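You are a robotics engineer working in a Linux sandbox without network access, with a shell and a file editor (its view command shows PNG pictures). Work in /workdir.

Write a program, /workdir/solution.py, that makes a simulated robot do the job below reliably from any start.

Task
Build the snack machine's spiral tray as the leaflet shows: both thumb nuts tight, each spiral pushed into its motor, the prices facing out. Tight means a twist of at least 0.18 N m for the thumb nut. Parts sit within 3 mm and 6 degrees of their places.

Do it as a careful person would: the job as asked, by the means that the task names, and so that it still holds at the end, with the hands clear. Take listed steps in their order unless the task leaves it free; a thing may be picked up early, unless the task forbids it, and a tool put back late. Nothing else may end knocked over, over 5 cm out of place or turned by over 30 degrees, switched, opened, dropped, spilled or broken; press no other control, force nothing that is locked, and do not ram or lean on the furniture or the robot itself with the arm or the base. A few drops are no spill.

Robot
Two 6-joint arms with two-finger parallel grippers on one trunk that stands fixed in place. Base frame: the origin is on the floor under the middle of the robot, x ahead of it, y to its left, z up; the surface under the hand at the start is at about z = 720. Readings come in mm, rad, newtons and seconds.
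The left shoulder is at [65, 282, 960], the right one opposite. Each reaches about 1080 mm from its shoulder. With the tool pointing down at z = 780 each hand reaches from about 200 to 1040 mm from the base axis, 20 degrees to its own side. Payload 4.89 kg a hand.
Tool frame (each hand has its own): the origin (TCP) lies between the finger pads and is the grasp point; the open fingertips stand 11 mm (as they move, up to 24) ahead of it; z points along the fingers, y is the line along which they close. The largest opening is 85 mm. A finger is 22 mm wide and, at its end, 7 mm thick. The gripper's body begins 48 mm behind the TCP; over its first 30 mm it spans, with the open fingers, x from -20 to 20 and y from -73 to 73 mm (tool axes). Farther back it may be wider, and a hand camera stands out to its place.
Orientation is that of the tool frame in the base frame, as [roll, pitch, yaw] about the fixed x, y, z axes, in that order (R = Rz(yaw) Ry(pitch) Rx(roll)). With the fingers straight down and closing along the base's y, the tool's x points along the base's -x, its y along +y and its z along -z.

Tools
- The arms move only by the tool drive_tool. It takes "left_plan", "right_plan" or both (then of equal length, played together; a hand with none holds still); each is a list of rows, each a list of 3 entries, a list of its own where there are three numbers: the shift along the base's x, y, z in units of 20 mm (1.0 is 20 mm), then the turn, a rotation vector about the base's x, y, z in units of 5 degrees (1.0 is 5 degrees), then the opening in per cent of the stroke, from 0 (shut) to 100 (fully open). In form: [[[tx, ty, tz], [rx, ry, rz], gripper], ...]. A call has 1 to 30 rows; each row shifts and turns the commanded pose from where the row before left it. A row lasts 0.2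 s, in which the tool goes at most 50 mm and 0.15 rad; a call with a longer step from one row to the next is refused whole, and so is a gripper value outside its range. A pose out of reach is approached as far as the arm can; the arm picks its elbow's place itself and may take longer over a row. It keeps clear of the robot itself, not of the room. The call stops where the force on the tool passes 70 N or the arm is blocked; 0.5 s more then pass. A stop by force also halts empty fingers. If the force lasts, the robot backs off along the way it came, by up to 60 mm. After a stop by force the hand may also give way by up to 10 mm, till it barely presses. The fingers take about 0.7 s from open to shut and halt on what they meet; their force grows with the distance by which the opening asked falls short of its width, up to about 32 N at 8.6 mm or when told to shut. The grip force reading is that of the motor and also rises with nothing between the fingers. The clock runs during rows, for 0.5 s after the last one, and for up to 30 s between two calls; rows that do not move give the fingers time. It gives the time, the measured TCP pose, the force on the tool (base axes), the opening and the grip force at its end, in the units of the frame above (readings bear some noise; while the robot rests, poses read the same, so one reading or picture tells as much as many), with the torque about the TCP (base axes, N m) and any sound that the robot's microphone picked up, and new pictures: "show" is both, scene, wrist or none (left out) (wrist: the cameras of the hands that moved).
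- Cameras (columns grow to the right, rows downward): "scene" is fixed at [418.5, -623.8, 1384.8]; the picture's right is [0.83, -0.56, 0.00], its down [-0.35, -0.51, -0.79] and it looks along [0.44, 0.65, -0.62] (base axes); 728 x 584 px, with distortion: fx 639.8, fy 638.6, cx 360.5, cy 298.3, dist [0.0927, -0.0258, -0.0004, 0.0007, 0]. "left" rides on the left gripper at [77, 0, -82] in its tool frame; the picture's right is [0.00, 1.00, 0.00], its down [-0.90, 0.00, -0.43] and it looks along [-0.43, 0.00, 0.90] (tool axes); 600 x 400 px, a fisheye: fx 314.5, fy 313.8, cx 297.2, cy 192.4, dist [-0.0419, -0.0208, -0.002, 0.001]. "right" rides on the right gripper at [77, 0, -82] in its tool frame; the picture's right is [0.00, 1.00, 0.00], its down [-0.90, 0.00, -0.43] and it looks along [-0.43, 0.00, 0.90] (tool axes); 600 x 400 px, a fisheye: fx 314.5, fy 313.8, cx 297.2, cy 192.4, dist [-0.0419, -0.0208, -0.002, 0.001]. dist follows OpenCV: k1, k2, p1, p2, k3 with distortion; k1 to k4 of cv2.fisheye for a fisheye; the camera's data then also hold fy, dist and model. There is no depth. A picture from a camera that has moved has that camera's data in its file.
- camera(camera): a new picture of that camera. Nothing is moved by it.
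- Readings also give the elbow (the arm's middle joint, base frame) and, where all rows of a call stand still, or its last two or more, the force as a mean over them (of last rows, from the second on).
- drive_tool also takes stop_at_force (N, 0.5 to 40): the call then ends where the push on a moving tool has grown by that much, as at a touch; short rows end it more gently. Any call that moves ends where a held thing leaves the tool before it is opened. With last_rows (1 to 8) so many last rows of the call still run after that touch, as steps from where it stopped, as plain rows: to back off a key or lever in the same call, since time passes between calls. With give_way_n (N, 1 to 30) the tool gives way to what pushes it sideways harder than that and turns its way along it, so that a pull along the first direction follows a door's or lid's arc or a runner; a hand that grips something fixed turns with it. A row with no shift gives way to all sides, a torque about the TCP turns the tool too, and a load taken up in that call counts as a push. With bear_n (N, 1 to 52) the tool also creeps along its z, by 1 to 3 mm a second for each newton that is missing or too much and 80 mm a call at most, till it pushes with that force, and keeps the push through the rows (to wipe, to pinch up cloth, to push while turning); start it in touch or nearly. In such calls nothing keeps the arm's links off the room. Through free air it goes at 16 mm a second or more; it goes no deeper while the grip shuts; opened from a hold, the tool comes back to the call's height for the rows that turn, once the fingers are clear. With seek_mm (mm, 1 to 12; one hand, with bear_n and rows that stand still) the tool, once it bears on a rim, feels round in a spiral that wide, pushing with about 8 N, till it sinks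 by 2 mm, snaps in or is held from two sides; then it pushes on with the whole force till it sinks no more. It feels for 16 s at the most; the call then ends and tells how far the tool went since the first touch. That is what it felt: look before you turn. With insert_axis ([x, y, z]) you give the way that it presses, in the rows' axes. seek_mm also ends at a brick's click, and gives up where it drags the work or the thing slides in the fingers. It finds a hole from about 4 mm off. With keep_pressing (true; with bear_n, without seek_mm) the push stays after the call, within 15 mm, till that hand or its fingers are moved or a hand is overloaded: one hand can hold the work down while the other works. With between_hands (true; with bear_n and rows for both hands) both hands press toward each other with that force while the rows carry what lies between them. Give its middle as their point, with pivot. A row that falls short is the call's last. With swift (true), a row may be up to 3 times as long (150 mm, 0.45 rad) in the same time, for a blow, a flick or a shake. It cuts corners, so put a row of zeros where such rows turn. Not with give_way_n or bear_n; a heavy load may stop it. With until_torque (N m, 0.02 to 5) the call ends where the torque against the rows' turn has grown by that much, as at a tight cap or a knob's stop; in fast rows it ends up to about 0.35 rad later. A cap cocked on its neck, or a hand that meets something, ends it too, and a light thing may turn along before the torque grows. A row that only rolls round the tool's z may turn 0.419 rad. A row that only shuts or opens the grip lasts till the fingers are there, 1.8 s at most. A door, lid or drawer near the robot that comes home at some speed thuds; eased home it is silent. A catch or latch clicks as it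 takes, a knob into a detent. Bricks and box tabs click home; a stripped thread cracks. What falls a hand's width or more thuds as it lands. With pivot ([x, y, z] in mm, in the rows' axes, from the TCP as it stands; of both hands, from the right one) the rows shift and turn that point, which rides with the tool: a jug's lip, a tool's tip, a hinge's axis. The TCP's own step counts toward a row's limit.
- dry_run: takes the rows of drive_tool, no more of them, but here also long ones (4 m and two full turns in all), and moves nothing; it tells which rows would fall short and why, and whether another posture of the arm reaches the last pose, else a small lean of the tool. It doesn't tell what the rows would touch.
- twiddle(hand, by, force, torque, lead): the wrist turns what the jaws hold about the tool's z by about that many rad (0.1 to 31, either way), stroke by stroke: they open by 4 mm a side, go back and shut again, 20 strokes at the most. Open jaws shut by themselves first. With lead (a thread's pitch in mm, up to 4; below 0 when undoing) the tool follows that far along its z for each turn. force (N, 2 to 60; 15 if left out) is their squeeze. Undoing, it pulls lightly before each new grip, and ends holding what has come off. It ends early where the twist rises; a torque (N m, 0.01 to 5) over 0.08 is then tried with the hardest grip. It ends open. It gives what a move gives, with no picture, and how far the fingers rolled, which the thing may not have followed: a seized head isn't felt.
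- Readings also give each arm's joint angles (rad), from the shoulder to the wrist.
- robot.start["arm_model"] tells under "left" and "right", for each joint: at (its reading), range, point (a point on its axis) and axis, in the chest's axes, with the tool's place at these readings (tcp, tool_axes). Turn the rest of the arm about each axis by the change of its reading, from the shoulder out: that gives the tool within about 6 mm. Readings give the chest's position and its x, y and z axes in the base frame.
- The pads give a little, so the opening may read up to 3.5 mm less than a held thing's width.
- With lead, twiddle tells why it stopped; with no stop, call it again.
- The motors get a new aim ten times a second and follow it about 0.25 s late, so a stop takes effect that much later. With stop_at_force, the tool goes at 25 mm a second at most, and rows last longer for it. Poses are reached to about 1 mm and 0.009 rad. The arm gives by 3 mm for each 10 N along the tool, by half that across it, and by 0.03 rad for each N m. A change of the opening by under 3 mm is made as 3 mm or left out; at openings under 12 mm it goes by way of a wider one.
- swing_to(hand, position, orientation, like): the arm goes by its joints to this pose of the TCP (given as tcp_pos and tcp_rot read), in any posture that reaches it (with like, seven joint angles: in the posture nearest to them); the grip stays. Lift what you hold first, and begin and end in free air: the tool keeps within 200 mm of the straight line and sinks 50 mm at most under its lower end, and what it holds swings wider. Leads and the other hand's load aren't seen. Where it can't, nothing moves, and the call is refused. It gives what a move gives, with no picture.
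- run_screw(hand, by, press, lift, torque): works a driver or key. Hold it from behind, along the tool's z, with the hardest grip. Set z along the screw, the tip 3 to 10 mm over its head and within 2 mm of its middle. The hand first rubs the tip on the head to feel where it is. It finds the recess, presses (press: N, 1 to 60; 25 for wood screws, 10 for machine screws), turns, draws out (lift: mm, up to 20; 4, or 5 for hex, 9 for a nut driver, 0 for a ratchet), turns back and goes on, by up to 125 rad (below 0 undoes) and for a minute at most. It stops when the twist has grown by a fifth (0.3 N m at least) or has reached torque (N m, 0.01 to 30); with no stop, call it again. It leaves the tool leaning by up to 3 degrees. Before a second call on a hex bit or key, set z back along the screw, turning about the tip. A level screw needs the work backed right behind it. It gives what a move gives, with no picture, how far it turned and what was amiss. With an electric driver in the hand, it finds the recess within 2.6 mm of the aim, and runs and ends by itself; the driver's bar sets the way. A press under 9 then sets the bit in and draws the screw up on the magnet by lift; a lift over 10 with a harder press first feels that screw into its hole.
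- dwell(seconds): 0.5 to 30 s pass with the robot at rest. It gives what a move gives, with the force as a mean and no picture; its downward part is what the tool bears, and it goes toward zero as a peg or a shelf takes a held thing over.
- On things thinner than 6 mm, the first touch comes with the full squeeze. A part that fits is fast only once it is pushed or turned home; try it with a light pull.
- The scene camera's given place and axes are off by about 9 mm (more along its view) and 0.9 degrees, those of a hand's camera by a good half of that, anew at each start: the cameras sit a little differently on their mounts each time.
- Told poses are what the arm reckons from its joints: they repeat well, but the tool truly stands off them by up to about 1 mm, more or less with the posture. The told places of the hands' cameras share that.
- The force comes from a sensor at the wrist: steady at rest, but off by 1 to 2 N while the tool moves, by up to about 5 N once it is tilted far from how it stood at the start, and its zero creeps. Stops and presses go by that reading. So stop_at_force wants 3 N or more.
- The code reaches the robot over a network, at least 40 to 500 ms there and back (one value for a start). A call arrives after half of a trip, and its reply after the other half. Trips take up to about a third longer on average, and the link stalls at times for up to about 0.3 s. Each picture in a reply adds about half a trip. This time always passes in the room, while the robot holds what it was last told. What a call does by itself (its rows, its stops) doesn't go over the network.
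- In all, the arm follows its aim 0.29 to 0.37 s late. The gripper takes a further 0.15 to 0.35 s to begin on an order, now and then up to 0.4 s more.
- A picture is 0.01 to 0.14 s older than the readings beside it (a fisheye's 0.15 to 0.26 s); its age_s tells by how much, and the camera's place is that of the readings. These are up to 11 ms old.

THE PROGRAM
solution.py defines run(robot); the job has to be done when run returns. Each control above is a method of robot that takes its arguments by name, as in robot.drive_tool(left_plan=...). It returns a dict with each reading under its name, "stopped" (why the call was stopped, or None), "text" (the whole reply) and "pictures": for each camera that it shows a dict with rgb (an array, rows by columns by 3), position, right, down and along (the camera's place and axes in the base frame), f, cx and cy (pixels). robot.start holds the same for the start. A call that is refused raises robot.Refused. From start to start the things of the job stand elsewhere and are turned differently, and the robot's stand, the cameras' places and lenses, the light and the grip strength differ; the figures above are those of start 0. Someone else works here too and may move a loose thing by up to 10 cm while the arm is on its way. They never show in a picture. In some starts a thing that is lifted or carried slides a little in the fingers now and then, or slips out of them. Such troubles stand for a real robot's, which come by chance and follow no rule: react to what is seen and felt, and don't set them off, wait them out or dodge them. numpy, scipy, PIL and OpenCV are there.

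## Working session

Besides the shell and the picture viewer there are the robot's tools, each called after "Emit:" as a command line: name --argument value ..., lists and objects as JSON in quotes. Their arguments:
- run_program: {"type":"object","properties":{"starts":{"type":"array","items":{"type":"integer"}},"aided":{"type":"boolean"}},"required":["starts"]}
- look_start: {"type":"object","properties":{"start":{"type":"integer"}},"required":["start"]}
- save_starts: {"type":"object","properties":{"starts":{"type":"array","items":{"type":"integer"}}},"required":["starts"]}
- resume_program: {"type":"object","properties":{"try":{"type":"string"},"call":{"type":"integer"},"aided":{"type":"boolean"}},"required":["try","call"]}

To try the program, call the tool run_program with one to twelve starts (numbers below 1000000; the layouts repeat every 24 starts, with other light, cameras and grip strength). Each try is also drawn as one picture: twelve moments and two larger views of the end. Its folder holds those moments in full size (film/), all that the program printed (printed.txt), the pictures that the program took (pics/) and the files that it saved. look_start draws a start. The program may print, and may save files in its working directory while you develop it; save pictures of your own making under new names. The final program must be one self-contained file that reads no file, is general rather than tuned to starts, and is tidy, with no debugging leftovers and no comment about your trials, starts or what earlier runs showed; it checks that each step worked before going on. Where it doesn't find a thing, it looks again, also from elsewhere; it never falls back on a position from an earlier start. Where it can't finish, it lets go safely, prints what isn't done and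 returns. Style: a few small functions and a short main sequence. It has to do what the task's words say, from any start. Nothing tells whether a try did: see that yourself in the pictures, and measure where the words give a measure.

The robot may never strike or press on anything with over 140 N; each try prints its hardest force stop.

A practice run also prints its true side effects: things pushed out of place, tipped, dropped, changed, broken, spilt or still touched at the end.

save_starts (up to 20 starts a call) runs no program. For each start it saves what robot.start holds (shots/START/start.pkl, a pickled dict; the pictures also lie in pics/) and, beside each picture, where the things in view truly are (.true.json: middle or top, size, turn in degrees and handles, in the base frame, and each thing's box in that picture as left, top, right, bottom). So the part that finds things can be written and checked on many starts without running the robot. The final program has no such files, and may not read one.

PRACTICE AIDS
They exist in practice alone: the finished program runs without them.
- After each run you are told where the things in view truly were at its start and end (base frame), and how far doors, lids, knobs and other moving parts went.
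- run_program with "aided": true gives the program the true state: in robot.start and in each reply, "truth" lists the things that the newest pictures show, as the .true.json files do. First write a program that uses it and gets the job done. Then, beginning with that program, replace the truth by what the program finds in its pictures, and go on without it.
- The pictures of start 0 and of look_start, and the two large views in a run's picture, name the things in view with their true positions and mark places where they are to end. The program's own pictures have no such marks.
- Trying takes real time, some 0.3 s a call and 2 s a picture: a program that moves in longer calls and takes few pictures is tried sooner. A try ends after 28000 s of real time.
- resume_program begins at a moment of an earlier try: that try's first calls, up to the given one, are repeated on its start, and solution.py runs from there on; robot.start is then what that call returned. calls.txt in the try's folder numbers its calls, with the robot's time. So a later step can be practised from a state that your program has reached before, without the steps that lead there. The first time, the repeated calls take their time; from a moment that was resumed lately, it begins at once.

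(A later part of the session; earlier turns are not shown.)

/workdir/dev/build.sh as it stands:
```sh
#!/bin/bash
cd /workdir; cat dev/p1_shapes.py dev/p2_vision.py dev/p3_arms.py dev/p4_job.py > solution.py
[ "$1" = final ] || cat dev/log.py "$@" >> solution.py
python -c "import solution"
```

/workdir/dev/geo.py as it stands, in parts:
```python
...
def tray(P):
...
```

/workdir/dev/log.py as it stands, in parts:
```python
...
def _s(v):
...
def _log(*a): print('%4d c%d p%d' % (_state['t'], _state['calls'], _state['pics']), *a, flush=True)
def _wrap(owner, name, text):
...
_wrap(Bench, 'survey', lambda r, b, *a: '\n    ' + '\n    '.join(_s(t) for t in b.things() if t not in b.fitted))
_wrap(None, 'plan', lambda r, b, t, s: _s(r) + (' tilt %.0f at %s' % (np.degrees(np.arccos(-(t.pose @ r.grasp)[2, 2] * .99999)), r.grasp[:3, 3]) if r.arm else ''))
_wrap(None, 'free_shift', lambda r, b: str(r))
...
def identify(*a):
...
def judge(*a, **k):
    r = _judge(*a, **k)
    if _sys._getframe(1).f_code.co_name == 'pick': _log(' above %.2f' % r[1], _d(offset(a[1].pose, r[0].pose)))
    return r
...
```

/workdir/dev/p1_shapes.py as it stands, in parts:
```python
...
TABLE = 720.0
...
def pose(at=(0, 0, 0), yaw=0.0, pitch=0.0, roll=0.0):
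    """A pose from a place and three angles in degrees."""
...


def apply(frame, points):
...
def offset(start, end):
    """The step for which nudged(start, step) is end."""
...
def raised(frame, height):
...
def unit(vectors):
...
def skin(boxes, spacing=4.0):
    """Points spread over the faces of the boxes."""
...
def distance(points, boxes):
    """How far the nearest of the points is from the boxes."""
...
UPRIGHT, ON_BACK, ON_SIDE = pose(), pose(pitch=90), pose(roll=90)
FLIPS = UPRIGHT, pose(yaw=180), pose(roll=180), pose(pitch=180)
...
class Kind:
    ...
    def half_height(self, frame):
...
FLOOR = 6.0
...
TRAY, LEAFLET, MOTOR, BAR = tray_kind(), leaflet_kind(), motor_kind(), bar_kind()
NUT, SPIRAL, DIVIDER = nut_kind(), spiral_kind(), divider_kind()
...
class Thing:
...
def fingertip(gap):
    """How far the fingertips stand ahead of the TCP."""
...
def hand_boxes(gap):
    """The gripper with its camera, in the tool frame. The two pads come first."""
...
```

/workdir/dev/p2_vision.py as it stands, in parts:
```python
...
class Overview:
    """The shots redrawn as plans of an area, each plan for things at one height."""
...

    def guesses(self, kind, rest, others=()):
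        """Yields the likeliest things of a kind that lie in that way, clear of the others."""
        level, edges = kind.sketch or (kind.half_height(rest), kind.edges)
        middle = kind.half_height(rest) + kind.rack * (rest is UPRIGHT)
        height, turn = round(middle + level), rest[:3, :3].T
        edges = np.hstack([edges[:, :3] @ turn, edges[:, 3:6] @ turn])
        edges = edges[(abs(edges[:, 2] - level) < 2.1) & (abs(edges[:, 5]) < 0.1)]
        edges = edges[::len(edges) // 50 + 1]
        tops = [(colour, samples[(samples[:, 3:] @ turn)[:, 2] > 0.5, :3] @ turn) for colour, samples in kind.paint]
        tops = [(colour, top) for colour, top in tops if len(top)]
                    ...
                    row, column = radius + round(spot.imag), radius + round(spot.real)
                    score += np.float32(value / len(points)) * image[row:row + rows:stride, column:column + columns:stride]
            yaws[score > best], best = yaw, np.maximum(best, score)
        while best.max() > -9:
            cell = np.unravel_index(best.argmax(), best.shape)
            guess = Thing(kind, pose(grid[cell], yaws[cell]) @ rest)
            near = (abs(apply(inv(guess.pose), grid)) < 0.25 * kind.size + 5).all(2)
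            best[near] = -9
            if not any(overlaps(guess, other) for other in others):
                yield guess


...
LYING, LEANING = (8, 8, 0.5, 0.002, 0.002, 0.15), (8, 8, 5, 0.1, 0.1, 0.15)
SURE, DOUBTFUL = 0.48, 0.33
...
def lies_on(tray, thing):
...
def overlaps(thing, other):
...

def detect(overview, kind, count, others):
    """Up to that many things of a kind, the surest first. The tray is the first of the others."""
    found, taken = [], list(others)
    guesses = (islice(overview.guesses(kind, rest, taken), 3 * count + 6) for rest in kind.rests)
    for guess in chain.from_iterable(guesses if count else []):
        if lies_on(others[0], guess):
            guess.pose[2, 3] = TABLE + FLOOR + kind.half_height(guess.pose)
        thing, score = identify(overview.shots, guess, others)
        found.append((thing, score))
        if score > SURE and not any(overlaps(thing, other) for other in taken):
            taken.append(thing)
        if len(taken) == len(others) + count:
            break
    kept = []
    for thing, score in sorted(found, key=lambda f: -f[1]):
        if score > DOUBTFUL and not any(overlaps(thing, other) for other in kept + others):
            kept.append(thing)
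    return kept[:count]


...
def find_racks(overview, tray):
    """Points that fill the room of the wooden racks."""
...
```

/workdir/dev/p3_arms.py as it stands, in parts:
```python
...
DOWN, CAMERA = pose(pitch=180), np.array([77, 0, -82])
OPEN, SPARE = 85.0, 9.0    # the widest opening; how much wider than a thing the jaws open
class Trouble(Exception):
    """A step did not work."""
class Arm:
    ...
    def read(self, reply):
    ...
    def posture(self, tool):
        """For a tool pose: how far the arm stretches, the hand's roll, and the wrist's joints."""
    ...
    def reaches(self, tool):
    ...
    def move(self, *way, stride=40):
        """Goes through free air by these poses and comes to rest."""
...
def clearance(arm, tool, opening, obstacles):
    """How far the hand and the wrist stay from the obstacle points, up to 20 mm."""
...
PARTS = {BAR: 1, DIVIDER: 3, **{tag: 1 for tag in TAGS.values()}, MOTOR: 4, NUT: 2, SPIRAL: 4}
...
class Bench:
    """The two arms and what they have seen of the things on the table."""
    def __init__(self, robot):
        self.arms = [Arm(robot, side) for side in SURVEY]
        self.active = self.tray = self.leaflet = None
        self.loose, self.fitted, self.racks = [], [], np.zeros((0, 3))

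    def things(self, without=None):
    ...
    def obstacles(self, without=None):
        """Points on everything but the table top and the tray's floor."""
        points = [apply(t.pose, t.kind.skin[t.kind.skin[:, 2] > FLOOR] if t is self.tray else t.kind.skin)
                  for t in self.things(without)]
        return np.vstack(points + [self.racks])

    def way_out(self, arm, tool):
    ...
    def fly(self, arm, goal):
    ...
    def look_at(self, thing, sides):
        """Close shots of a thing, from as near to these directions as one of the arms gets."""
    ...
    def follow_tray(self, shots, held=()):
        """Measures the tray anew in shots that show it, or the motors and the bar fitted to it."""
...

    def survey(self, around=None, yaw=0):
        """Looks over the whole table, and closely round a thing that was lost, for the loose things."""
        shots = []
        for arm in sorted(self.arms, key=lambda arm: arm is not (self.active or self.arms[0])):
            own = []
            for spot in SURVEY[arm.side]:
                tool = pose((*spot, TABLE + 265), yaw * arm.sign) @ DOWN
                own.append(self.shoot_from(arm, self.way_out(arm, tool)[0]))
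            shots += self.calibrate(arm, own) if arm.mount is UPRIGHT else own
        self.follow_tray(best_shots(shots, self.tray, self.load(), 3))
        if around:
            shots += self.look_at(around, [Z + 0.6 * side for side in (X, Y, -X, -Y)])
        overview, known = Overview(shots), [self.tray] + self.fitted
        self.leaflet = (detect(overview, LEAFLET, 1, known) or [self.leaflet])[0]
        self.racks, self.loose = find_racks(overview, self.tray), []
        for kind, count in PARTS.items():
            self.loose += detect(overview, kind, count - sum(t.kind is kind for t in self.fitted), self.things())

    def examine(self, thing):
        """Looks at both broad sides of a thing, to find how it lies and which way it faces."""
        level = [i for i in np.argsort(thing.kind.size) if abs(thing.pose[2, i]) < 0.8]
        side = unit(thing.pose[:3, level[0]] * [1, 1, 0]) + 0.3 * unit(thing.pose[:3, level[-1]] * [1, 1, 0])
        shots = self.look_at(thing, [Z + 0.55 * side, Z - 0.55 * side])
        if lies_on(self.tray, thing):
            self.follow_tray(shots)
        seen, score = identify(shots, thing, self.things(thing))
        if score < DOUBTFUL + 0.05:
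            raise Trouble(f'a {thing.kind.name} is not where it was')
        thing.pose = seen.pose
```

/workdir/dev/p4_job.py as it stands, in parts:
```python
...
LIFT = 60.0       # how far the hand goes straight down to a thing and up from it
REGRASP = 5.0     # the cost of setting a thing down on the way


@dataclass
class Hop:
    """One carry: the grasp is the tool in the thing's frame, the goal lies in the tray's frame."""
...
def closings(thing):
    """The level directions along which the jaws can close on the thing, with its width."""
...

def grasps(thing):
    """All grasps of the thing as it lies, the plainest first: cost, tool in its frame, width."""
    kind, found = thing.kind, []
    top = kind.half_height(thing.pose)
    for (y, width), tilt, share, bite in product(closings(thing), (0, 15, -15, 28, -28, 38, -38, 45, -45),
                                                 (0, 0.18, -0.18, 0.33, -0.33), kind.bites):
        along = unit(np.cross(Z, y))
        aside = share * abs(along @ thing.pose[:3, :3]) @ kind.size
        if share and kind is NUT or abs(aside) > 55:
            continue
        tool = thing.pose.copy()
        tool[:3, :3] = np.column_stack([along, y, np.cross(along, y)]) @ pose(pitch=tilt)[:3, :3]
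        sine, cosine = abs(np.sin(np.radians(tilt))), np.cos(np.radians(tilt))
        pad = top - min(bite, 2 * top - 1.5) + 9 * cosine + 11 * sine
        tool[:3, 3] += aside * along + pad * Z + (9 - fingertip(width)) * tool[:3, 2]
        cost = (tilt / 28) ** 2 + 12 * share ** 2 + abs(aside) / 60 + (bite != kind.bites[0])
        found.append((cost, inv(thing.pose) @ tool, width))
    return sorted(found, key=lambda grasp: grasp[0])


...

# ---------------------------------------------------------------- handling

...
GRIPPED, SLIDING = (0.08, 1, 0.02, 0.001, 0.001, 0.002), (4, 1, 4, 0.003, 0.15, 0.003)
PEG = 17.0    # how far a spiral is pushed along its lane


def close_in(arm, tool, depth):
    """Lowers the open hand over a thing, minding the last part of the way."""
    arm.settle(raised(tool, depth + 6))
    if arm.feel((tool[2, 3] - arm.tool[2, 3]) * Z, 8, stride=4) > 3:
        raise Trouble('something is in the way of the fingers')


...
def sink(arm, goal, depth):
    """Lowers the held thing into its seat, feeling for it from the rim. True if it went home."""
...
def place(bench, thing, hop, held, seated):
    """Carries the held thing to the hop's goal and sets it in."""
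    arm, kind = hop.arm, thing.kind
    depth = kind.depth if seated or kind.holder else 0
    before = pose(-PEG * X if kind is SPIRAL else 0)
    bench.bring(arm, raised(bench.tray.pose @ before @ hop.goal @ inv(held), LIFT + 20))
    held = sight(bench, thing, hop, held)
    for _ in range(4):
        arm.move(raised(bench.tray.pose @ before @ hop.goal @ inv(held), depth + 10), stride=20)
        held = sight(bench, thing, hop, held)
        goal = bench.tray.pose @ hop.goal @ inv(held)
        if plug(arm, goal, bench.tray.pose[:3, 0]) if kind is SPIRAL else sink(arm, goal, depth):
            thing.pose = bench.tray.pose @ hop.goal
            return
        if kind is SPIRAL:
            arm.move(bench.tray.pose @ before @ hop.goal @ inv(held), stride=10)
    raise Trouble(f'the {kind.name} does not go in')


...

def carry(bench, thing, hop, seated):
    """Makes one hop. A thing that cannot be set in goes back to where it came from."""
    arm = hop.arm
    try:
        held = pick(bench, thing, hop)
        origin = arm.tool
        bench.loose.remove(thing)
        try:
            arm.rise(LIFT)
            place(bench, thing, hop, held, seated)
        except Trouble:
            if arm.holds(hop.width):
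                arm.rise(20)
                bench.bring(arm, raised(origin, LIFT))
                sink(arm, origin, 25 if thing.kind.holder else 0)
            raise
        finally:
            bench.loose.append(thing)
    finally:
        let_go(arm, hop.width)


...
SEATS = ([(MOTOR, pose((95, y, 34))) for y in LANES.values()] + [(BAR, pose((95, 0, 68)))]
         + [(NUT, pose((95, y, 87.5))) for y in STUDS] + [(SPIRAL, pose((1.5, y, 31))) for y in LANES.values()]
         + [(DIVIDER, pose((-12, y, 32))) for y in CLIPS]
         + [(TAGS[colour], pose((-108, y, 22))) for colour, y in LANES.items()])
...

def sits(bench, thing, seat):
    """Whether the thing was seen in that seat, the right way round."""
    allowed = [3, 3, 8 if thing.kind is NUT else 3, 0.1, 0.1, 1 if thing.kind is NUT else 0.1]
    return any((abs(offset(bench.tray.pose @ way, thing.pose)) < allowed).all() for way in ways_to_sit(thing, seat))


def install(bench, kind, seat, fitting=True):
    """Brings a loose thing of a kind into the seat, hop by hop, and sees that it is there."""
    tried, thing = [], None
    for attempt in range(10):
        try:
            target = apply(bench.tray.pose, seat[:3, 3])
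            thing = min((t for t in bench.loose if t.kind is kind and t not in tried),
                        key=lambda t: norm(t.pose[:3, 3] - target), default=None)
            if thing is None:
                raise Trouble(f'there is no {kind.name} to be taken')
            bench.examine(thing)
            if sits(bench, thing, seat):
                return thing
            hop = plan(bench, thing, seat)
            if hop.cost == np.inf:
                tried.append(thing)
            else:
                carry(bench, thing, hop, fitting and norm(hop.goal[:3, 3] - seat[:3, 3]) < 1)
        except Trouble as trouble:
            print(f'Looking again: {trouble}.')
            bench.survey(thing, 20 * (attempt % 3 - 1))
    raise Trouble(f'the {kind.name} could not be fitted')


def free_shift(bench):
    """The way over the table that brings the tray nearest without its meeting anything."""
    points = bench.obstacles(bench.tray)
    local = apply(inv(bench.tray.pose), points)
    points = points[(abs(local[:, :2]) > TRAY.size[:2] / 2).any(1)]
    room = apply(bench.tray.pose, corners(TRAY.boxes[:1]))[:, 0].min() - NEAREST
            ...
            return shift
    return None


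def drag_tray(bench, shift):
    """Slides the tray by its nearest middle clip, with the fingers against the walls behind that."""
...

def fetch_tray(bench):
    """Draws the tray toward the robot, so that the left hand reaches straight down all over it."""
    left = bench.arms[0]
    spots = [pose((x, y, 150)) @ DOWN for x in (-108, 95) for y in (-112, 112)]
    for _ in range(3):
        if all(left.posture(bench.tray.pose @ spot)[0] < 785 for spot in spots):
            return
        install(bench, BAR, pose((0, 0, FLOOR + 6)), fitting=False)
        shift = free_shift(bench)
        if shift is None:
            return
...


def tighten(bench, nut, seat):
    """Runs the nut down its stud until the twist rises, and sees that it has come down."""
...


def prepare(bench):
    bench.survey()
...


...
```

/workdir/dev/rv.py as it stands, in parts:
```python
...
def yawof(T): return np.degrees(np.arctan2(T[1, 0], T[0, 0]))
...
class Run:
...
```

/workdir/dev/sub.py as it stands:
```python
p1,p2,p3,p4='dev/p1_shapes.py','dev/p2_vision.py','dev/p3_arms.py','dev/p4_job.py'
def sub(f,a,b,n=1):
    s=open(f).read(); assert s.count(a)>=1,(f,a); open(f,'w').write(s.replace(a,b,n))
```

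View /tmp/s.png

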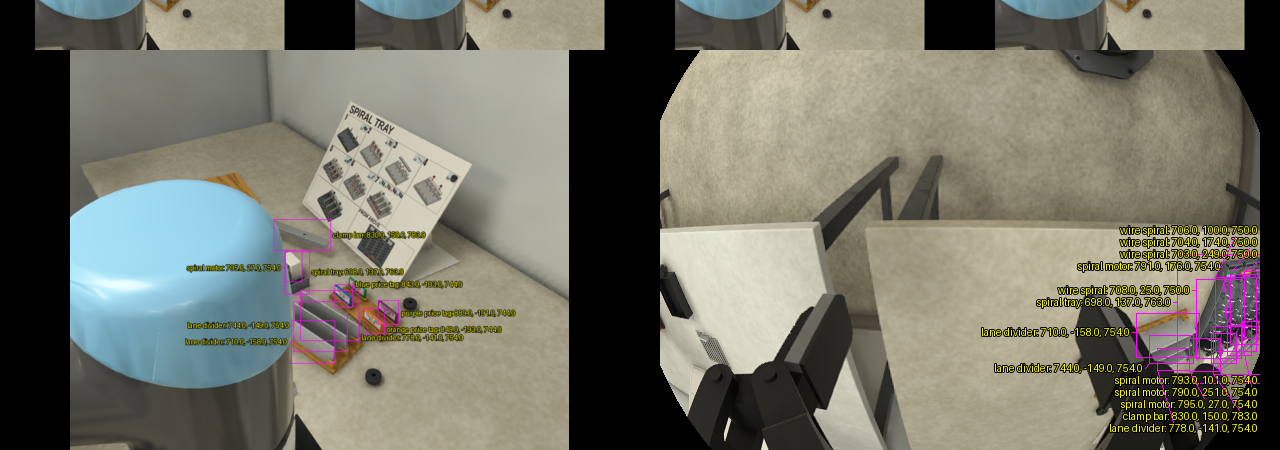

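```bash
cd /workdir
python - <<'E'
exec(open('dev/sub.py').read())
# ---- vision
sub(p2,'''    def guesses(self, kind, rest, others=()):
        """Yields the likeliest things of a kind that lie in that way, clear of the others."""''','''    def guesses(self, kind, rest, others=()):
        """Yields the likeliest things of a kind that lie in that way, clear of the others (tray first)."""''')
sub(p2,'''            if not any(overlaps(guess, other) for other in others):
                yield guess
''','''            if others and lies_on(others[0], guess):
                guess.pose[2, 3] = TABLE + FLOOR + kind.half_height(rest)
                if kind.holder and rest is UPRIGHT:
                    continue
            if not any(overlaps(guess, other) for other in others):
                yield guess
''')
sub(p2,'''def detect(overview, kind, count, others):
    """Up to that many things of a kind, the surest first. The tray is the first of the others."""
    found, taken = [], list(others)
    guesses = (islice(overview.guesses(kind, rest, taken), 3 * count + 6) for rest in kind.rests)
    for guess in chain.from_iterable(guesses if count else []):
        if lies_on(others[0], guess):
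            guess.pose[2, 3] = TABLE + FLOOR + kind.half_height(guess.pose)
        thing, score = identify(overview.shots, guess, others)
        found.append((thing, score))
''','''def detect(overview, kind, count, others, expected):
    """Up to that many things of a kind, the surest first. Looks first where they are expected."""
    found, taken = [], list(others)
    guesses = [islice(overview.guesses(kind, rest, taken), 3 * count + 6) for rest in kind.rests]
    for guess in chain([t for t in expected if t.kind is kind], *guesses) if count else ():
        thing, score = identify(overview.shots, guess, others)
        score += 0.1 * (guess in expected and norm(offset(guess.pose, thing.pose)) < 3)
        found.append((thing, score))
''')
# ---- bench
sub(p3,"self.active = self.tray = self.leaflet = None","self.active = self.tray = self.leaflet = self.handled = None")
sub(p3,'''        """Points on everything but the table top and the tray's floor."""
        points = [apply(t.pose, t.kind.skin[t.kind.skin[:, 2] > FLOOR] if t is self.tray else t.kind.skin)
                  for t in self.things(without)]
        return np.vstack(points + [self.racks])
''','''        """Points on everything but the table top and the tray's floor, and under the fitted bar."""
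        points = [apply(t.pose, t.kind.skin[t.kind.skin[:, 2] > FLOOR] if t is self.tray else t.kind.skin)
                  for t in self.things(without)]
        points += [apply(raised(t.pose, -drop), BAR.skin) for t in self.fitted if t.kind is BAR for drop in (16, 32)]
        return np.vstack(points + [self.racks])
''')
sub(p3,'''    def survey(self, around=None, yaw=0):
        """Looks over the whole table, and closely round a thing that was lost, for the loose things."""''','''    def survey(self, yaw=0):
        """Looks for the loose things all over the table, and closely round the one last handled."""''')
sub(p3,'''        if around:
            shots += self.look_at(around, [Z + 0.6 * side for side in (X, Y, -X, -Y)])
        overview, known = Overview(shots), [self.tray] + self.fitted
        self.leaflet = (detect(overview, LEAFLET, 1, known) or [self.leaflet])[0]
        self.racks, self.loose = find_racks(overview, self.tray), []
        for kind, count in PARTS.items():
            self.loose += detect(overview, kind, count - sum(t.kind is kind for t in self.fitted), self.things())
''','''        if self.handled:
            shots += self.look_at(self.handled, [Z + 0.6 * side for side in (X, Y, -X, -Y)])
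        overview, expected = Overview(shots), self.things()
        self.leaflet = (detect(overview, LEAFLET, 1, [self.tray], expected) or [self.leaflet])[0]
        self.racks, self.loose = find_racks(overview, self.tray), []
        expected = [t for t in expected if t not in self.fitted]
        for kind, count in PARTS.items():
            wanted = count - sum(t.kind is kind for t in self.fitted)
            self.loose += detect(overview, kind, wanted, self.things(), expected)
''')
sub(p3,'''        shots = self.look_at(thing, [Z + 0.55 * side, Z - 0.55 * side])
''','''        self.handled, shots = thing, self.look_at(thing, [Z + 0.55 * side, Z - 0.55 * side])
''')
# ---- grasps and plans
sub(p4,'''REGRASP = 5.0     # the cost of setting a thing down on the way
''','''REGRASP = 5.0     # the cost of setting a thing down on the way
PEG = 17.0        # how far a spiral is pushed along its lane
HUB = 61.5        # where along a spiral the pads hold both its hub and its wire
''')
sub(p4,"PEG = 17.0    # how far a spiral is pushed along its lane\n\n\ndef close_in","\n\ndef close_in")
s=open(p4).read()
a,b=s.index('def grasps(thing):'),s.index('# ---------------------------------------------------------------- handling')
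s=s[:a]+'''def spots_along(thing, along):
    """Where the pads may hold the thing, measured from its middle along a direction, with the cost."""
    if thing.kind is SPIRAL:
        return [(HUB * np.sign(along @ thing.pose[:3, 0]), 0.0), (20.0, 2.0), (-20.0, 2.0)]
    length = abs(along @ thing.pose[:3, :3]) @ thing.kind.size
    shares = (0,) if thing.kind is NUT else (0, 0.18, -0.18, 0.33, -0.33)
    return [(s * length, 12 * s ** 2 + abs(s) * length / 60) for s in shares if abs(s) * length < 55]


def grasps(thing):
    """All grasps of the thing as it lies, the plainest first: cost, tool in its frame, width."""
    kind, found = thing.kind, []
    top = kind.half_height(thing.pose)
    for (y, width), tilt, bite in product(closings(thing), (0, 15, -15, 28, -28, 38, -38, 45, -45), kind.bites):
        along, tool = unit(np.cross(Z, y)), np.eye(4)
        tool[:3, :3] = np.column_stack([along, y, np.cross(along, y)]) @ pose(pitch=tilt)[:3, :3]
        sine, cosine = abs(np.sin(np.radians(tilt))), np.cos(np.radians(tilt))
        tips = top - min(bite, 2 * top - 1.0) + 11 * sine
        grip = 0 if kind is SPIRAL else min(tips + 9 * cosine, top - 2)
        for aside, cost in spots_along(thing, along):
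            ahead = (grip - tips) / cosine - fingertip(width)
            tool[:3, 3] = thing.pose[:3, 3] + aside * along + grip * Z + ahead * tool[:3, 2]
            found.append((cost + (tilt / 28) ** 2 + (bite != kind.bites[0]), inv(thing.pose) @ tool, width))
    return sorted(found, key=lambda grasp: grasp[0])


def strain(arm, tool, width, obstacles):
    """How awkward a tool pose is for the arm: infinite if out of reach or in the way of things."""
    if tool[2, 2] > -0.62 or not (arm.reaches(tool) and arm.reaches(raised(tool, LIFT))):
        return np.inf
    room, (stretch, roll, _) = clearance(arm, tool, width + SPARE, obstacles), arm.posture(tool)
    return np.inf if room < 0.8 else 4 / min(room, 10) + max(0, stretch - 785) / 15 + 0.05 * abs(roll)


def nearby(obstacles, frame):
    """The obstacles that a hand can meet at that place."""
    return obstacles[norm(obstacles[:, :2] - frame[:2, 3], axis=1) < 150 + 2 * (obstacles[:, 2] - TABLE)]


def best_hop(bench, thing, goals, obstacles):
    """The cheapest carry to one of the goals; each comes with the cost of what is left after it."""
    best, least = Hop(np.inf, None, None, 0, None), min(left for _, left in goals) + 0.4
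    here, there = nearby(obstacles, thing.pose), {}
    for plain, grasp, width in grasps(thing):
        if plain + least + 0.4 > best.cost:
            break
        if distance(apply(inv(grasp), thing.kind.skin), hand_boxes(width)[6:]) < 2:
            continue
        for arm in bench.arms:
            first = plain + strain(arm, thing.pose @ grasp, width, here)
            for goal, left in goals:
                unfit = thing.kind is SPIRAL and not left and grasp[0, 3] < HUB - 25
                if first + left + 0.4 < best.cost and not unfit:
                    frame, key = bench.tray.pose @ goal, tuple(goal[:2, 3])
                    there[key] = there[key] if key in there else nearby(obstacles, frame)
                    cost = first + left + strain(arm, frame @ grasp, width, there[key])
                    best = Hop(cost, arm, grasp, width, goal) if cost < best.cost else best
    return best


def ways_to_sit(thing, seat):
    if thing.kind is SPIRAL:
        return [seat @ pose(roll=np.degrees(np.arctan2(*thing.pose[2, 1:3])))]
    return [seat @ twin for twin in thing.kind.twins]


def stopovers(bench, thing, seat, obstacles):
    """Free places in the tray where the thing can wait for another grasp."""
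    kind = thing.kind
    if kind is SPIRAL:
        return [pose(-PEG * X) @ way for way in ways_to_sit(thing, seat)]
    if kind.holder:
        seats = [seat for other, seat in SEATS if (other.size == kind.size).all()]
        return [seat @ flip for seat in seats for flip in FLIPS[:2] if not any(
            norm(apply(bench.tray.pose, seat[:3, 3]) - t.pose[:3, 3]) < 20 for t in bench.things(thing)[1:])]
    rests = kind.rests if thing.pose[2, 2] < -0.5 else [UPRIGHT]
    spots = [pose((x, y, FLOOR + kind.half_height(rest)), yaw) @ rest for rest in rests
             for x, y in ((-45, -112), (-45, 0), (-45, 112), (10, -75), (10, 75)) for yaw in range(0, 360, 45)]
    points = apply(inv(bench.tray.pose), nearby(obstacles, bench.tray.pose))
    return [spot for spot in spots if distance(apply(inv(spot), points), kind.boxes) > 4]


def plan(bench, thing, seat, obstacles, stops=2):
    """The next carry on the thing's way to its seat: straight there, or to a stopover."""
    goals = [(way, 0.0) for way in ways_to_sit(thing, seat)]
    hop = best_hop(bench, thing, goals, obstacles)
    untried = stopovers(bench, thing, seat, obstacles) if stops and hop.cost > REGRASP + 3 else []
    while untried:
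        hopes = [(spot, REGRASP + 3 + 12 * (spot[2, 2] < 0.5)) for spot in untried]
        hop = best_hop(bench, thing, goals + hopes, obstacles)
        if not any(hop.goal is spot for spot in untried):
            return hop
        untried = [spot for spot in untried if spot is not hop.goal]
        onward = plan(bench, Thing(thing.kind, bench.tray.pose @ hop.goal), seat, obstacles, stops - 1)
        goals.append((hop.goal, REGRASP + onward.cost))
        if onward.cost < 3 + 12 * (hop.goal[2, 2] < 0.5) + 2:
            break
    return best_hop(bench, thing, goals, obstacles) if len(goals) > 1 else hop


'''+s[b:]
open(p4,'w').write(s)
sub(p4,'''    before = pose(-PEG * X if kind is SPIRAL else 0)
''','''    plugged = seated and kind is SPIRAL
    before = pose(-PEG * X * plugged)
''')
sub(p4,"bench.tray.pose[:3, 0]) if kind is SPIRAL else sink","bench.tray.pose[:3, 0]) if plugged else sink")
sub(p4,'''        if kind is SPIRAL:
            arm.move(bench.tray''','''        if plugged:
            arm.move(bench.tray''')
sub(p4,'''                sink(arm, origin, 25 if thing.kind.holder else 0)
            raise
''','''                sink(arm, origin, 25 if thing.kind.holder else 0)
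            else:
                thing.pose = landing(bench, thing, arm.tool @ held, hop.goal)
            raise
''')
sub(p4,'''def carry(''','''def landing(bench, thing, lost, goal):
    """Where to look first for a thing that left the fingers at that pose."""
    if norm((lost - bench.tray.pose @ goal)[:2, 3]) < 20:
        return bench.tray.pose @ goal
    return raised(lost, thing.pose[2, 3] - lost[2, 3])


def carry(''')
sub(p4,"pose((1.5, y, 31))","pose((0.7, y, 31))")
s=open(p4).read()
a,b=s.index('def sits('),s.index('def free_shift(')
s=s[:a]+'''def sits(bench, thing, seat):
    """Whether the thing was seen in that seat, the right way round."""
    allowed = {NUT: (3, 3, 8, 0.1, 0.1, 1), SPIRAL: (2, 3, 3, 1, 0.06, 0.06)}.get(thing.kind, (3, 3, 3, 0.1, 0.1, 0.1))
    seen = inv(bench.tray.pose) @ thing.pose
    return any((abs(offset(way, seen)) < allowed).all() for way in ways_to_sit(thing, seat))


def persist(bench, step, *details):
    """Does a step. After any trouble it looks over the table again and begins the step anew."""
    for attempt in range(7):
        try:
            if attempt:
                bench.survey(20 * (attempt % 3 - 1))
            return step(bench, *details)
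        except Trouble as trouble:
            print(f'Trouble: {trouble}.')
    raise Trouble('the same step failed again and again')


def install(bench, kind, seat, fitting=True):
    """Brings a loose thing of a kind into the seat, hop by hop, and sees that it is there."""
    target = apply(bench.tray.pose, seat[:3, 3])
    for thing in sorted((t for t in bench.loose if t.kind is kind), key=lambda t: norm(t.pose[:3, 3] - target)):
        for _ in range(6):
            bench.examine(thing)
            if sits(bench, thing, seat):
                return thing
            hop = plan(bench, thing, seat, bench.obstacles(thing))
            if hop.cost == np.inf:
                break
            carry(bench, thing, hop, fitting and norm(hop.goal[:3, 3] - seat[:3, 3]) < 1)
    raise Trouble(f'there is no {kind.name} that can be brought to its place')


'''+s[b:]
a,b=s.index('def fetch_tray('),s.index('def tighten(')
s=s[:a]+'''def fetch_tray(bench):
    """Draws the tray toward the robot, so that the left hand reaches straight down all over it."""
    spots = [pose((x, y, 150)) @ DOWN for x in (-108, 95) for y in (-112, 112)]
    if any(bench.arms[0].posture(bench.tray.pose @ spot)[0] > 785 for spot in spots):
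        install(bench, BAR, pose((0, 0, FLOOR + 6)), fitting=False)
        if (shift := free_shift(bench)) is not None:
            drag_tray(bench, shift)


'''+s[b:]
s=s[:s.index('def prepare(')]+'''def fit_part(bench, kind, seat):
    thing = install(bench, kind, seat)
    if kind is NUT:
        tighten(bench, thing, seat)
    elif kind is not SPIRAL:
        thing.pose = bench.tray.pose @ seat
    bench.loose.remove(thing)
    bench.fitted.append(thing)


def empty_seats(bench):
    return [(kind, seat) for kind, seat in SEATS
            if not any(t.kind is kind and sits(bench, t, seat) for t in bench.fitted)]


def inspect(bench):
    """Looks at the finished tray. Parts in its lanes that have left their seats count as loose again."""
    shots = bench.look_at(bench.tray, [Z + 0.5 * side for side in (X, Y, -X, -Y)])
    bench.follow_tray(shots)
    for thing in [t for t in bench.fitted if t.kind not in (MOTOR, BAR, NUT)]:
        seen, score = judge(shots, thing, LEANING, bench.things(thing), 2)
        if score < DOUBTFUL or norm(offset(thing.pose, seen.pose)[:3]) > 2.5:
            bench.fitted.remove(thing)
            bench.loose.append(thing)


def prepare(bench):
    persist(bench, Bench.survey)
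    persist(bench, fetch_tray)


def build(bench):
    for check in (True, False):
        for kind, seat in empty_seats(bench):
            persist(bench, fit_part, kind, seat)
        if check:
            persist(bench, inspect)


def run(robot):
    bench = Bench(robot)
    try:
        prepare(bench)
        build(bench)
        print('The tray is built.')
    except (Trouble, robot.Refused) as trouble:
        print(f'Not done: {trouble}. Still to fit:', ', '.join(kind.name for kind, _ in empty_seats(bench)))
    for arm in bench.arms:
        bench.fly(arm, arm.park)
'''
open(p4,'w').write(s)
sub('dev/log.py',"_wrap(None, 'plan', lambda r, b, t, s: _s(r)","_wrap(None, 'plan', lambda r, b, t, s, o, stops=None: None if stops is not None else _s(r)")
sub('dev/log.py',"== 'pick': _log(' above","in ('pick', 'inspect'): _log(a[1].kind.name, 'above")
E
dev/build.sh; cat > /tmp/v.py <<'E'
exec(open('dev/rv.py').read())
def hs(h,t): return 'none' if h.arm is None else '%.1f %s w%d tilt %.0f at %s goal %s yaw %.0f up %s'%(h.cost,h.arm.side,h.width,np.degrees(np.arccos(-(t.pose@h.grasp)[2,2]*.99999)),h.grasp[:3,3].round(0),h.goal[:3,3],yawof(h.goal),h.goal[2,:3].round(0))
def go(b,t,seat):
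    for k in range(4):
        t0=time.time(); h=plan(b,t,seat,b.obstacles(t)); print('  ',t.kind.name,hs(h,t),'%.1fs'%(time.time()-t0))
        if h.arm is None: break
        t.pose=b.tray.pose@h.goal
        if sits(b,t,seat): break
R=Run('016')
for rest in (UPRIGHT,ON_SIDE,ON_BACK,pose(pitch=-90),pose(roll=180)):
    b=R.bench(3); t=[t for t in b.loose if t.kind is MOTOR][0]; t.pose=pose((962,-356,TABLE+MOTOR.half_height(rest)),46)@rest; print('rest'); go(b,t,SEATS[3][1])
b=Run('017').bench(7)
for kind,seat in SEATS[7:]:
    t=[t for t in b.loose if t.kind is kind][0]; go(b,t,seat); b.loose.remove(t); b.fitted.append(t)
for rest in (ON_BACK,pose(pitch=-90)):
    t=b.fitted.pop(); b.loose=[t]; t.pose=pose((760,-330,722.5),30)@rest; print('flat'); go(b,t,SEATS[-1][1]); b.fitted.append(t)
E
python /tmp/v.py
```

```text
rest
   motor 1.4 right w28 tilt 15 at [-0.  4. 28.] goal [  95.  -112.5   34. ] yaw 0 up [0. 0. 1.] 0.0s
rest
   motor none 0.5s
rest
   motor none 0.5s
rest
   motor 9.4 right w46 tilt 45 at [11.  0.  9.] goal [-45. 112.  34.] yaw -135 up [0. 0. 1.] 0.8s
   motor 0.9 left w28 tilt 0 at [-0.  0. 26.] goal [  95.  -112.5   34. ] yaw 0 up [0. 0. 1.] 0.0s
rest
   motor 21.9 right w46 tilt 45 at [-18.  -0. -25.] goal [ -45. -112.   20.] yaw -90 up [-1.  0.  0.] 4.4s
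   motor 11.1 left w46 tilt 45 at [-21.   0.   9.] goal [-45.   0.  34.] yaw 0 up [0. 0. 1.] 3.4s
   motor 0.9 right w28 tilt 0 at [ 0. -0. 26.] goal [  95.  -112.5   34. ] yaw 0 up [0. 0. 1.] 0.0s
   spiral 1.8 left w50 tilt 15 at [ 57.  -3. -17.] goal [  0.7 112.5  31. ] yaw 0 up [ 0. -0. -1.] 0.0s
   spiral 1.9 left w50 tilt 15 at [ 57.  -2. -17.] goal [ 0.7 37.5 31. ] yaw 0 up [ 0. -0. -1.] 0.0s
   spiral 1.9 left w50 tilt 15 at [ 57.  -2. -17.] goal [  0.7 -37.5  31. ] yaw 0 up [ 0. -0. -1.] 0.1s
   spiral 1.8 left w50 tilt 15 at [ 57.  -3. -17.] goal [   0.7 -112.5   31. ] yaw 0 up [ 0. -0. -1.] 0.1s
   divider 2.4 right w4 tilt 0 at [-0. -0. 40.] goal [-12.  75.  32.] yaw 180 up [0. 0. 1.] 0.4s
   divider 2.4 left w4 tilt 0 at [-0. -0. 40.] goal [-12.   0.  32.] yaw 180 up [0. 0. 1.] 0.6s
   divider 2.4 left w4 tilt 0 at [-0. -0. 40.] goal [-12. -75.  32.] yaw 180 up [0. 0. 1.] 0.6s
   blue tag 1.3 right w5 tilt 0 at [-0.  0. 24.] goal [-108.   112.5   22. ] yaw 0 up [0. 0. 1.] 0.1s
   purple tag 1.2 right w52 tilt 0 at [ 0.  0. 20.] goal [-108.    37.5   22. ] yaw 0 up [0. 0. 1.] 0.0s
   orange tag 1.2 right w52 tilt 0 at [-0.  0. 20.] goal [-108.   -37.5   22. ] yaw 0 up [0. 0. 1.] 0.0s
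   green tag 1.3 right w5 tilt 0 at [ 0. -0. 24.] goal [-108.  -112.5   22. ] yaw 0 up [0. 0. 1.] 0.1s
flat
   green tag 5.4 right w52 tilt 45 at [-21.   0.  20.] goal [-108.  -112.5   22. ] yaw 0 up [0. 0. 1.] 0.3s
flat
   green tag 10.8 right w52 tilt 45 at [21. -0. 26.] goal [-108.  -112.5   22. ] yaw 180 up [0. 0. 1.] 1.1s
   green tag 1.5 right w5 tilt 0 at [ 0. -0. 24.] goal [-108.  -112.5   22. ] yaw 0 up [0. 0. 1.] 0.1s
```

```bash
cd /workdir; python - <<'E'
exec(open('dev/sub.py').read())
sub(p4,'''    rests = kind.rests if thing.pose[2, 2] < -0.5 else [UPRIGHT]
''','''    lying = [r for rest in kind.rests[1:] for r in (rest, rest.T) if r[2, :3] @ thing.pose[2, :3] > 0.7 * thing.pose[2, 2] + 0.5]
    rests = [UPRIGHT] + lying
''')
E
python /tmp/v.py | head -16; dev/build.sh
```

```text
rest
   motor 1.4 right w28 tilt 15 at [-0.  4. 28.] goal [  95.  -112.5   34. ] yaw 0 up [0. 0. 1.] 0.0s
rest
   motor 10.8 right w28 tilt 15 at [ 0. 23. -4.] goal [-45. 112.  29.] yaw 135 up [0. 1. 0.] 1.6s
   motor 4.7 left w28 tilt 45 at [-0. 21. 20.] goal [  95.  -112.5   34. ] yaw 0 up [0. 0. 1.] 0.7s
rest
   motor 18.2 right w56 tilt 15 at [-10.   3.   0.] goal [-45.   0.  20.] yaw 90 up [-1.  0.  0.] 3.9s
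   motor 12.0 left w46 tilt 45 at [-21.  -0.  19.] goal [-45.   0.  34.] yaw 0 up [0. 0. 1.] 3.0s
   motor 0.9 right w28 tilt 0 at [ 0. -0. 26.] goal [  95.  -112.5   34. ] yaw 0 up [0. 0. 1.] 0.0s
rest
   motor 9.4 right w46 tilt 45 at [11.  0.  9.] goal [-45. 112.  34.] yaw -135 up [0. 0. 1.] 1.0s
   motor 0.9 left w28 tilt 0 at [-0.  0. 26.] goal [  95.  -112.5   34. ] yaw 0 up [0. 0. 1.] 0.0s
rest
   motor 17.8 right w28 tilt 45 at [ -0. -10. -26.] goal [ -45. -112.   29.] yaw -135 up [ 0. -1.  0.] 4.3s
   motor 9.3 right w28 tilt 45 at [ -0. -21.  10.] goal [-45. 112.  34.] yaw -45 up [0. 0. 1.] 3.3s
   motor 0.9 right w28 tilt 0 at [ 0.  0. 26.] goal [  95.  -112.5   34. ] yaw 0 up [0. 0. 1.] 0.0s
```

Emit:
run_program --starts '[1,4,9,10,13,19]'

```text
start 1: the simulator could not run this start; take another

start 4: the simulator could not run this start; take another

start 9: the simulator could not run this start; take another

start 10: the simulator could not run this start; take another

start 13: the simulator could not run this start; take another

start 19: the program ran to its end; ended at 2106 s after 683 calls; force stops 0; side effects: none; picture: runs/020_start19/film.png
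truly, at the start (base frame, mm): spiral tray middle [846.0, 186.0, 763.0], turned 93.0 degrees; spiral motor middle [838.0, -139.0, 748.0], turned 131.0 degrees; spiral motor middle [840.0, -310.0, 748.0], turned -139.0 degrees; spiral motor middle [750.0, -266.0, 748.0], turned 87.0 degrees; spiral motor middle [748.0, -57.0, 748.0], turned -83.0 degrees; clamp bar middle [632.0, 180.0, 726.0], turned -73.0 degrees; wire spiral middle [675.0, 510.0, 750.0], turned -179.0 degrees; wire spiral middle [755.0, 511.0, 750.0], turned -179.0 degrees; wire spiral middle [835.0, 512.0, 750.0], turned -179.0 degrees; wire spiral middle [1017.0, 484.0, 748.0], turned 84.0 degrees; lane divider middle [617.0, -152.0, 754.0], turned 8.0 degrees; lane divider middle [651.0, -147.0, 754.0], turned 8.0 degrees; lane divider middle [686.0, -142.0, 754.0], turned 8.0 degrees; blue price tag middle [922.0, -53.0, 744.0], turned -88.0 degrees; purple price tag middle [965.0, -142.0, 744.0], turned -88.0 degrees; orange price tag middle [925.0, -143.0, 744.0], turned -88.0 degrees
truly, at the end (base frame, mm): spiral tray middle [698.0, 185.0, 763.0], turned 92.0 degrees; spiral motor middle [606.0, 143.0, 754.0], turned 93.0 degrees; spiral motor middle [600.0, 293.0, 754.0], turned 93.0 degrees; spiral motor middle [603.0, 218.0, 754.0], turned 92.0 degrees; spiral motor middle [609.0, 68.0, 754.0], turned 93.0 degrees; clamp bar middle [604.0, 180.0, 788.0], turned -88.0 degrees; wire spiral middle [696.0, 71.0, 751.0], turned 92.0 degrees; wire spiral middle [692.0, 147.0, 750.0], turned 93.0 degrees; wire spiral middle [835.0, 512.0, 750.0], turned -179.0 degrees; wire spiral middle [1017.0, 484.0, 748.0], turned 84.0 degrees; lane divider middle [617.0, -152.0, 754.0], turned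 8.0 degrees; lane divider middle [651.0, -147.0, 754.0], turned 8.0 degrees; lane divider middle [686.0, -142.0, 754.0], turned 8.0 degrees; blue price tag middle [922.0, -53.0, 744.0], turned -88.0 degrees; purple price tag middle [965.0, -142.0, 744.0], turned -88.0 degrees; orange price tag middle [925.0, -143.0, 744.0], turned -88.0 degrees
 divider[ 650.6 -146.3  753.9] y97.7 up1.00
    divider[ 616.  -151.2  753.7] y97.7 up1.00
    blue tag[921.3 -53.  743.4] y1.5 up1.00
    purple tag[ 963.9 -141.4  743.2] y1.4 up1.00
    orange tag[ 923.7 -142.9  743.6] y1.7 up1.00
    green tag[961.2 -51.8 743.2] y1.4 up1.00
    spiral[1024.   482.8  748.1] y174.2 up-1.00
    spiral[879.4 499.3 750.9] y-7.0 up-0.97 [5s]
1901 c605 p200 === install spiral [  0.7 -37.5  31. ]
1916 c609 p202 examine (spiral[879.  499.  752.9] y-7.0 up-0.02, 0.34) moved [ -0.4  -0.3   2.  -73.9   9.7   1. ]
Trouble: a spiral is not where it was.
1965 c632 p213 tray tra 0.75 [-0.4 -0.1  0.5 -0.   0.1 -0.1]; tra 0.75 [-0.4 -0.1  0.5 -0.   0.1 -0.1] tray[697.8 184.  720.5] y-177.6 up1.00
1990 c641 p217 survey 
    tray[697.8 184.  720.5] y-177.6 up1.00
    leaflet[1044.2  128.3  719.3] y9.8 up1.00
    divider[ 685.3 -142.1  753.1] y97.7 up1.00
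    divider[ 616.1 -151.4  753.6] y97.8 up1.00
    divider[ 650.7 -146.9  753.6] y97.9 up1.00
    blue tag[921.2 -53.  743.3] y1.6 up1.00
    purple tag[ 963.9 -141.4  743. ] y1.8 up1.00
    orange tag[ 923.8 -142.7  743.4] y1.8 up1.00
    green tag[961.2 -51.6 742.9] y1.4 up1.00
    spiral[1024.2  482.8  748.1] y174.3 up-1.00
    spiral[879.4 499.8 752.6] y-7.4 up-1.00 [5s]
1990 c641 p217 === install spiral [  0.7 -37.5  31. ]
2006 c645 p219 examine (spiral[878.9 498.7 754.5] y-6.6 up-0.23, 0.36) moved [ -0.5  -1.1   2.  -80.9  10.9   3.5]
Trouble: a spiral is not where it was.
2054 c668 p230 tray tra 0.77 [ 0.4 -0.  -0.2  0.1  0.   0.1]; tra 0.78 [ 0.4 -0.1 -0.2  0.1  0.   0.1] tray[698.2 183.9 719.8] y-177.5 up1.00
2079 c677 p234 survey 
    tray[698.2 183.9 719.8] y-177.5 up1.00
    leaflet[1044.2  128.5  719.5] y9.8 up1.00
    divider[ 685.2 -141.9  753.4] y97.8 up1.00
    divider[ 650.6 -146.5  753.6] y97.8 up1.00
    divider[ 616.  -151.4  753.6] y97.7 up1.00
    blue tag[921.2 -53.3 743.6] y1.8 up1.00
    purple tag[ 963.8 -141.7  743.3] y1.7 up1.00
    orange tag[ 923.8 -142.9  743.7] y1.6 up1.00
    green tag[961.1 -52.1 743.1] y1.5 up1.00
    spiral[1024.1  482.8  747.8] y174.2 up-1.00
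    spiral[878.8 500.  754.9] y-7.6 up-0.41 [5s]
2079 c677 p234 === install spiral [  0.7 -37.5  31. ]
2097 c681 p236 examine (spiral[879.1 497.1 753.1] y-6.0 up-0.48, 0.38) moved [ 0.3 -3.  -1.8  4.5 -0.9  1.4]
Trouble: a spiral is not where it was.
Not done: the same step failed again and again. Still to fit: spiral, spiral, divider, divider, divider, blue tag, purple tag, orange tag, green tag
```

```bash
cd /workdir; ls runs | tail -8; for d in runs/020_*; do echo $d; ls -l --time-style=full-iso $d | awk '{print $7,$9}' | cut -c1-8,19- | tr '\n' ' '; echo; done; free -m; (dmesg 2>/dev/null | tail -5); ps aux --sort=-rss | head -5 | cut -c1-150
```

```text
018_start0
019_start0
020_start1
020_start10
020_start13
020_start19
020_start4
020_start9
runs/020_start1
  15:12:16 pics 15:01:30 printed.txt 15:00:05 solution.py 
runs/020_start10
  15:12:19 pics 15:12:21 printed.txt 15:00:22 solution.py 
runs/020_start13
  15:01:24 pics 15:01:25 printed.txt 15:00:05 solution.py 
runs/020_start19
  00:00:00 calls.txt 15:57:28 film 00:00:00 film.png 15:56:27 pics 15:56:28 printed.txt 15:56:33 shots.pkl 15:00:20 solution.py 15:22:10 state00.pkl 15:23:51 state01.pkl 15:25:12 state02.pkl 15:30:42 state03.pkl 15:32:15 state04.pkl 15:33:19 state05.pkl 15:38:24 state06.pkl 15:43:31 state07.pkl 15:44:57 state08.pkl 15:56:13 state09.pkl 
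runs/020_start4
  15:01:15 pics 15:01:15 printed.txt 15:00:04 solution.py 
runs/020_start9
  15:12:16 pics 15:01:22 printed.txt 15:00:05 solution.py 
               total        used        free      shared  buff/cache   available
Mem:            3984         250        3824          13          67        3734
Swap:              0           0           0
USER       PID %CPU %MEM    VSZ   RSS TTY      STAT START   TIME COMMAND
root         1  0.2  0.3  65532 13388 ?        S<Ll 05:17   1:40 /process_api --firecracker-init --addr 0.0.0.0:2024 --max-ws-buffer-size 32768 --bloc
agent    19880  0.0  0.1   7112  4236 ?        R    16:08   0:00 ps aux --sort=-rss
agent    19846  0.0  0.0   6200  3468 ?        S    16:08   0:00 bash /dev/fd/3
```

```bash
cd /workdir; grep -v '^    \|settle\| tray tra\|above' runs/020_start19/printed.txt | grep 'Trouble\|===\|plan\|seek\|read\|free_shift\|calibrate\|survey' | cut -c1-140 | head -60; grep -A22 survey runs/020_start19/printed.txt | grep spiral | head -8
```

```text
  43 c21 p10 calibrate 10 shots mount [-1.3  6.7  0.7 -0.  -0.4 -0. ] res 0.17 
  89 c40 p19 calibrate 8 shots mount [ 3.5 -0.1  2.7  0.  -0.  -0.3] res 0.19 
  89 c40 p19 survey 
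  89 c40 p19 === install bar [ 0.  0. 12.]
 162 c45 p21 plan hop 0.9 left w30 goal[ 0.  0. 12.] y180 tilt 0 at [-0.  -0.  20.1] 
 220 c69 p26 free_shift [-153.    0.    0.] 
 260 c85 p28 === install motor [ 95.  112.5  34. ]
 274 c89 p30 plan hop 0.9 right w28 goal[ 95.  112.5  34. ] y0 tilt 0 at [ 0.  -0.  25.5] 
 343 c117 p35 === install motor [95.  37.5 34. ]
 357 c121 p37 plan hop 1.0 right w28 goal[95.  37.5 34. ] y0 tilt 0 at [-0.   0.  25.5] 
 416 c144 p42 === install motor [ 95.  -37.5  34. ]
 429 c148 p44 plan hop 0.9 right w28 goal[ 95.  -37.5  34. ] y0 tilt 0 at [-0.   0.  25.6] 
 486 c170 p49 === install motor [  95.  -112.5   34. ]
 502 c174 p51 plan hop 1.0 right w28 goal[  95.  -112.5   34. ] y0 tilt 0 at [ 0.  -0.  25.5] 
 522 c183 p52 read stopped in row 5 (right hand): the held thing left the tool; the commanded pose is now the  
Trouble: the right arm did not arrive (stopped in row 5 (right hand): the held thing left the tool; the commanded pose is now the measured o
 597 c217 p67 survey 
 597 c217 p67 === install motor [  95.  -112.5   34. ]
 620 c221 p69 plan hop 4.5 right w28 goal[  95.  -112.5   34. ] y0 tilt 45 at [ 0.1 21.5 20.3] 
Trouble: the motor has been moved.
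 701 c257 p85 survey 
 701 c257 p85 === install motor [  95.  -112.5   34. ]
 724 c261 p87 plan hop 4.5 right w28 goal[  95.  -112.5   34. ] y0 tilt 45 at [ 0.  21.5 20.3] 
 788 c287 p92 === install bar [95.  0. 68.]
 798 c291 p94 plan hop 1.0 right w30 goal[95.  0. 68.] y180 tilt 0 at [ 0. -0. 20.] 
 850 c314 p99 === install nut [95.  75.  87.5]
 865 c318 p101 plan hop 0.8 right w28 goal[95.  75.  87.5] y-135 tilt 0 at [ 0.  0. 20.] 
 999 c349 p106 read  fingers rolled: 18.675 | strokes: 7 
1063 c350 p106 read  fingers rolled: 15.708 | strokes: 6 
1100 c351 p106 read the twist at the wrist rose to the torque asked for fingers rolled: 3.595 | strokes: 4 
1109 c356 p108 === install nut [ 95.  -75.   87.5]
1126 c361 p110 plan hop 1.8 right w28 goal[ 95.  -75.   87.5] y-135 tilt 28 at [-9.   0.  22.4] 
1262 c390 p115 read  fingers rolled: 18.326 | strokes: 7 
1327 c391 p115 read  fingers rolled: 15.708 | strokes: 6 
1364 c392 p115 read the twist at the wrist rose to the torque asked for fingers rolled: 3.962 | strokes: 4 
1375 c397 p117 === install spiral [  0.7 112.5  31. ]
1386 c401 p119 plan hop 1.8 left w50 goal[  0.7 112.5  31. ] y0 tilt 15 at [ 56.8  -3.3 -17.1] 
1446 c425 p124 === install spiral [ 0.7 37.5 31. ]
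1459 c429 p126 plan hop 1.8 left w50 goal[ 0.7 37.5 31. ] y0 tilt 15 at [ 56.8  -4.1 -17.1] 
1522 c455 p131 === install spiral [  0.7 -37.5  31. ]
Trouble: a spiral is not where it was.
1607 c491 p148 survey 
1607 c491 p148 === install spiral [  0.7 -37.5  31. ]
Trouble: a spiral is not where it was.
1697 c527 p165 survey 
1697 c527 p165 === install spiral [  0.7 -37.5  31. ]
Trouble: a spiral is not where it was.
1788 c563 p182 survey 
1788 c563 p182 === install spiral [  0.7 -37.5  31. ]
1806 c567 p184 plan hop 3.3 left w50 goal[  0.7 -37.5  31. ] y0 tilt 15 at [ 57.1   9.6 -14.1] 
Trouble: the spiral has been moved.
1901 c605 p200 survey 
1901 c605 p200 === install spiral [  0.7 -37.5  31. ]
Trouble: a spiral is not where it was.
1990 c641 p217 survey 
1990 c641 p217 === install spiral [  0.7 -37.5  31. ]
Trouble: a spiral is not where it was.
2079 c677 p234 survey 
2079 c677 p234 === install spiral [  0.7 -37.5  31. ]
Trouble: a spiral is not where it was.
    spiral[673.7 516.7 750.8] y-88.5 up-1.00
    spiral[754.1 518.  750.8] y-88.8 up-0.99
    spiral[1023.9  482.5  747.5] y174.1 up-1.00
    spiral[877.8 494.6 754. ] y-3.6 up-0.96 [157s]
    spiral[673.8 517.  751.4] y-88.5 up-0.99
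    spiral[754.1 518.3 751.3] y-88.9 up-0.99
    spiral[1024.   482.5  747.8] y174.0 up-1.00
    spiral[878.1 495.3 754.3] y-4.0 up-0.85 [16s]
```

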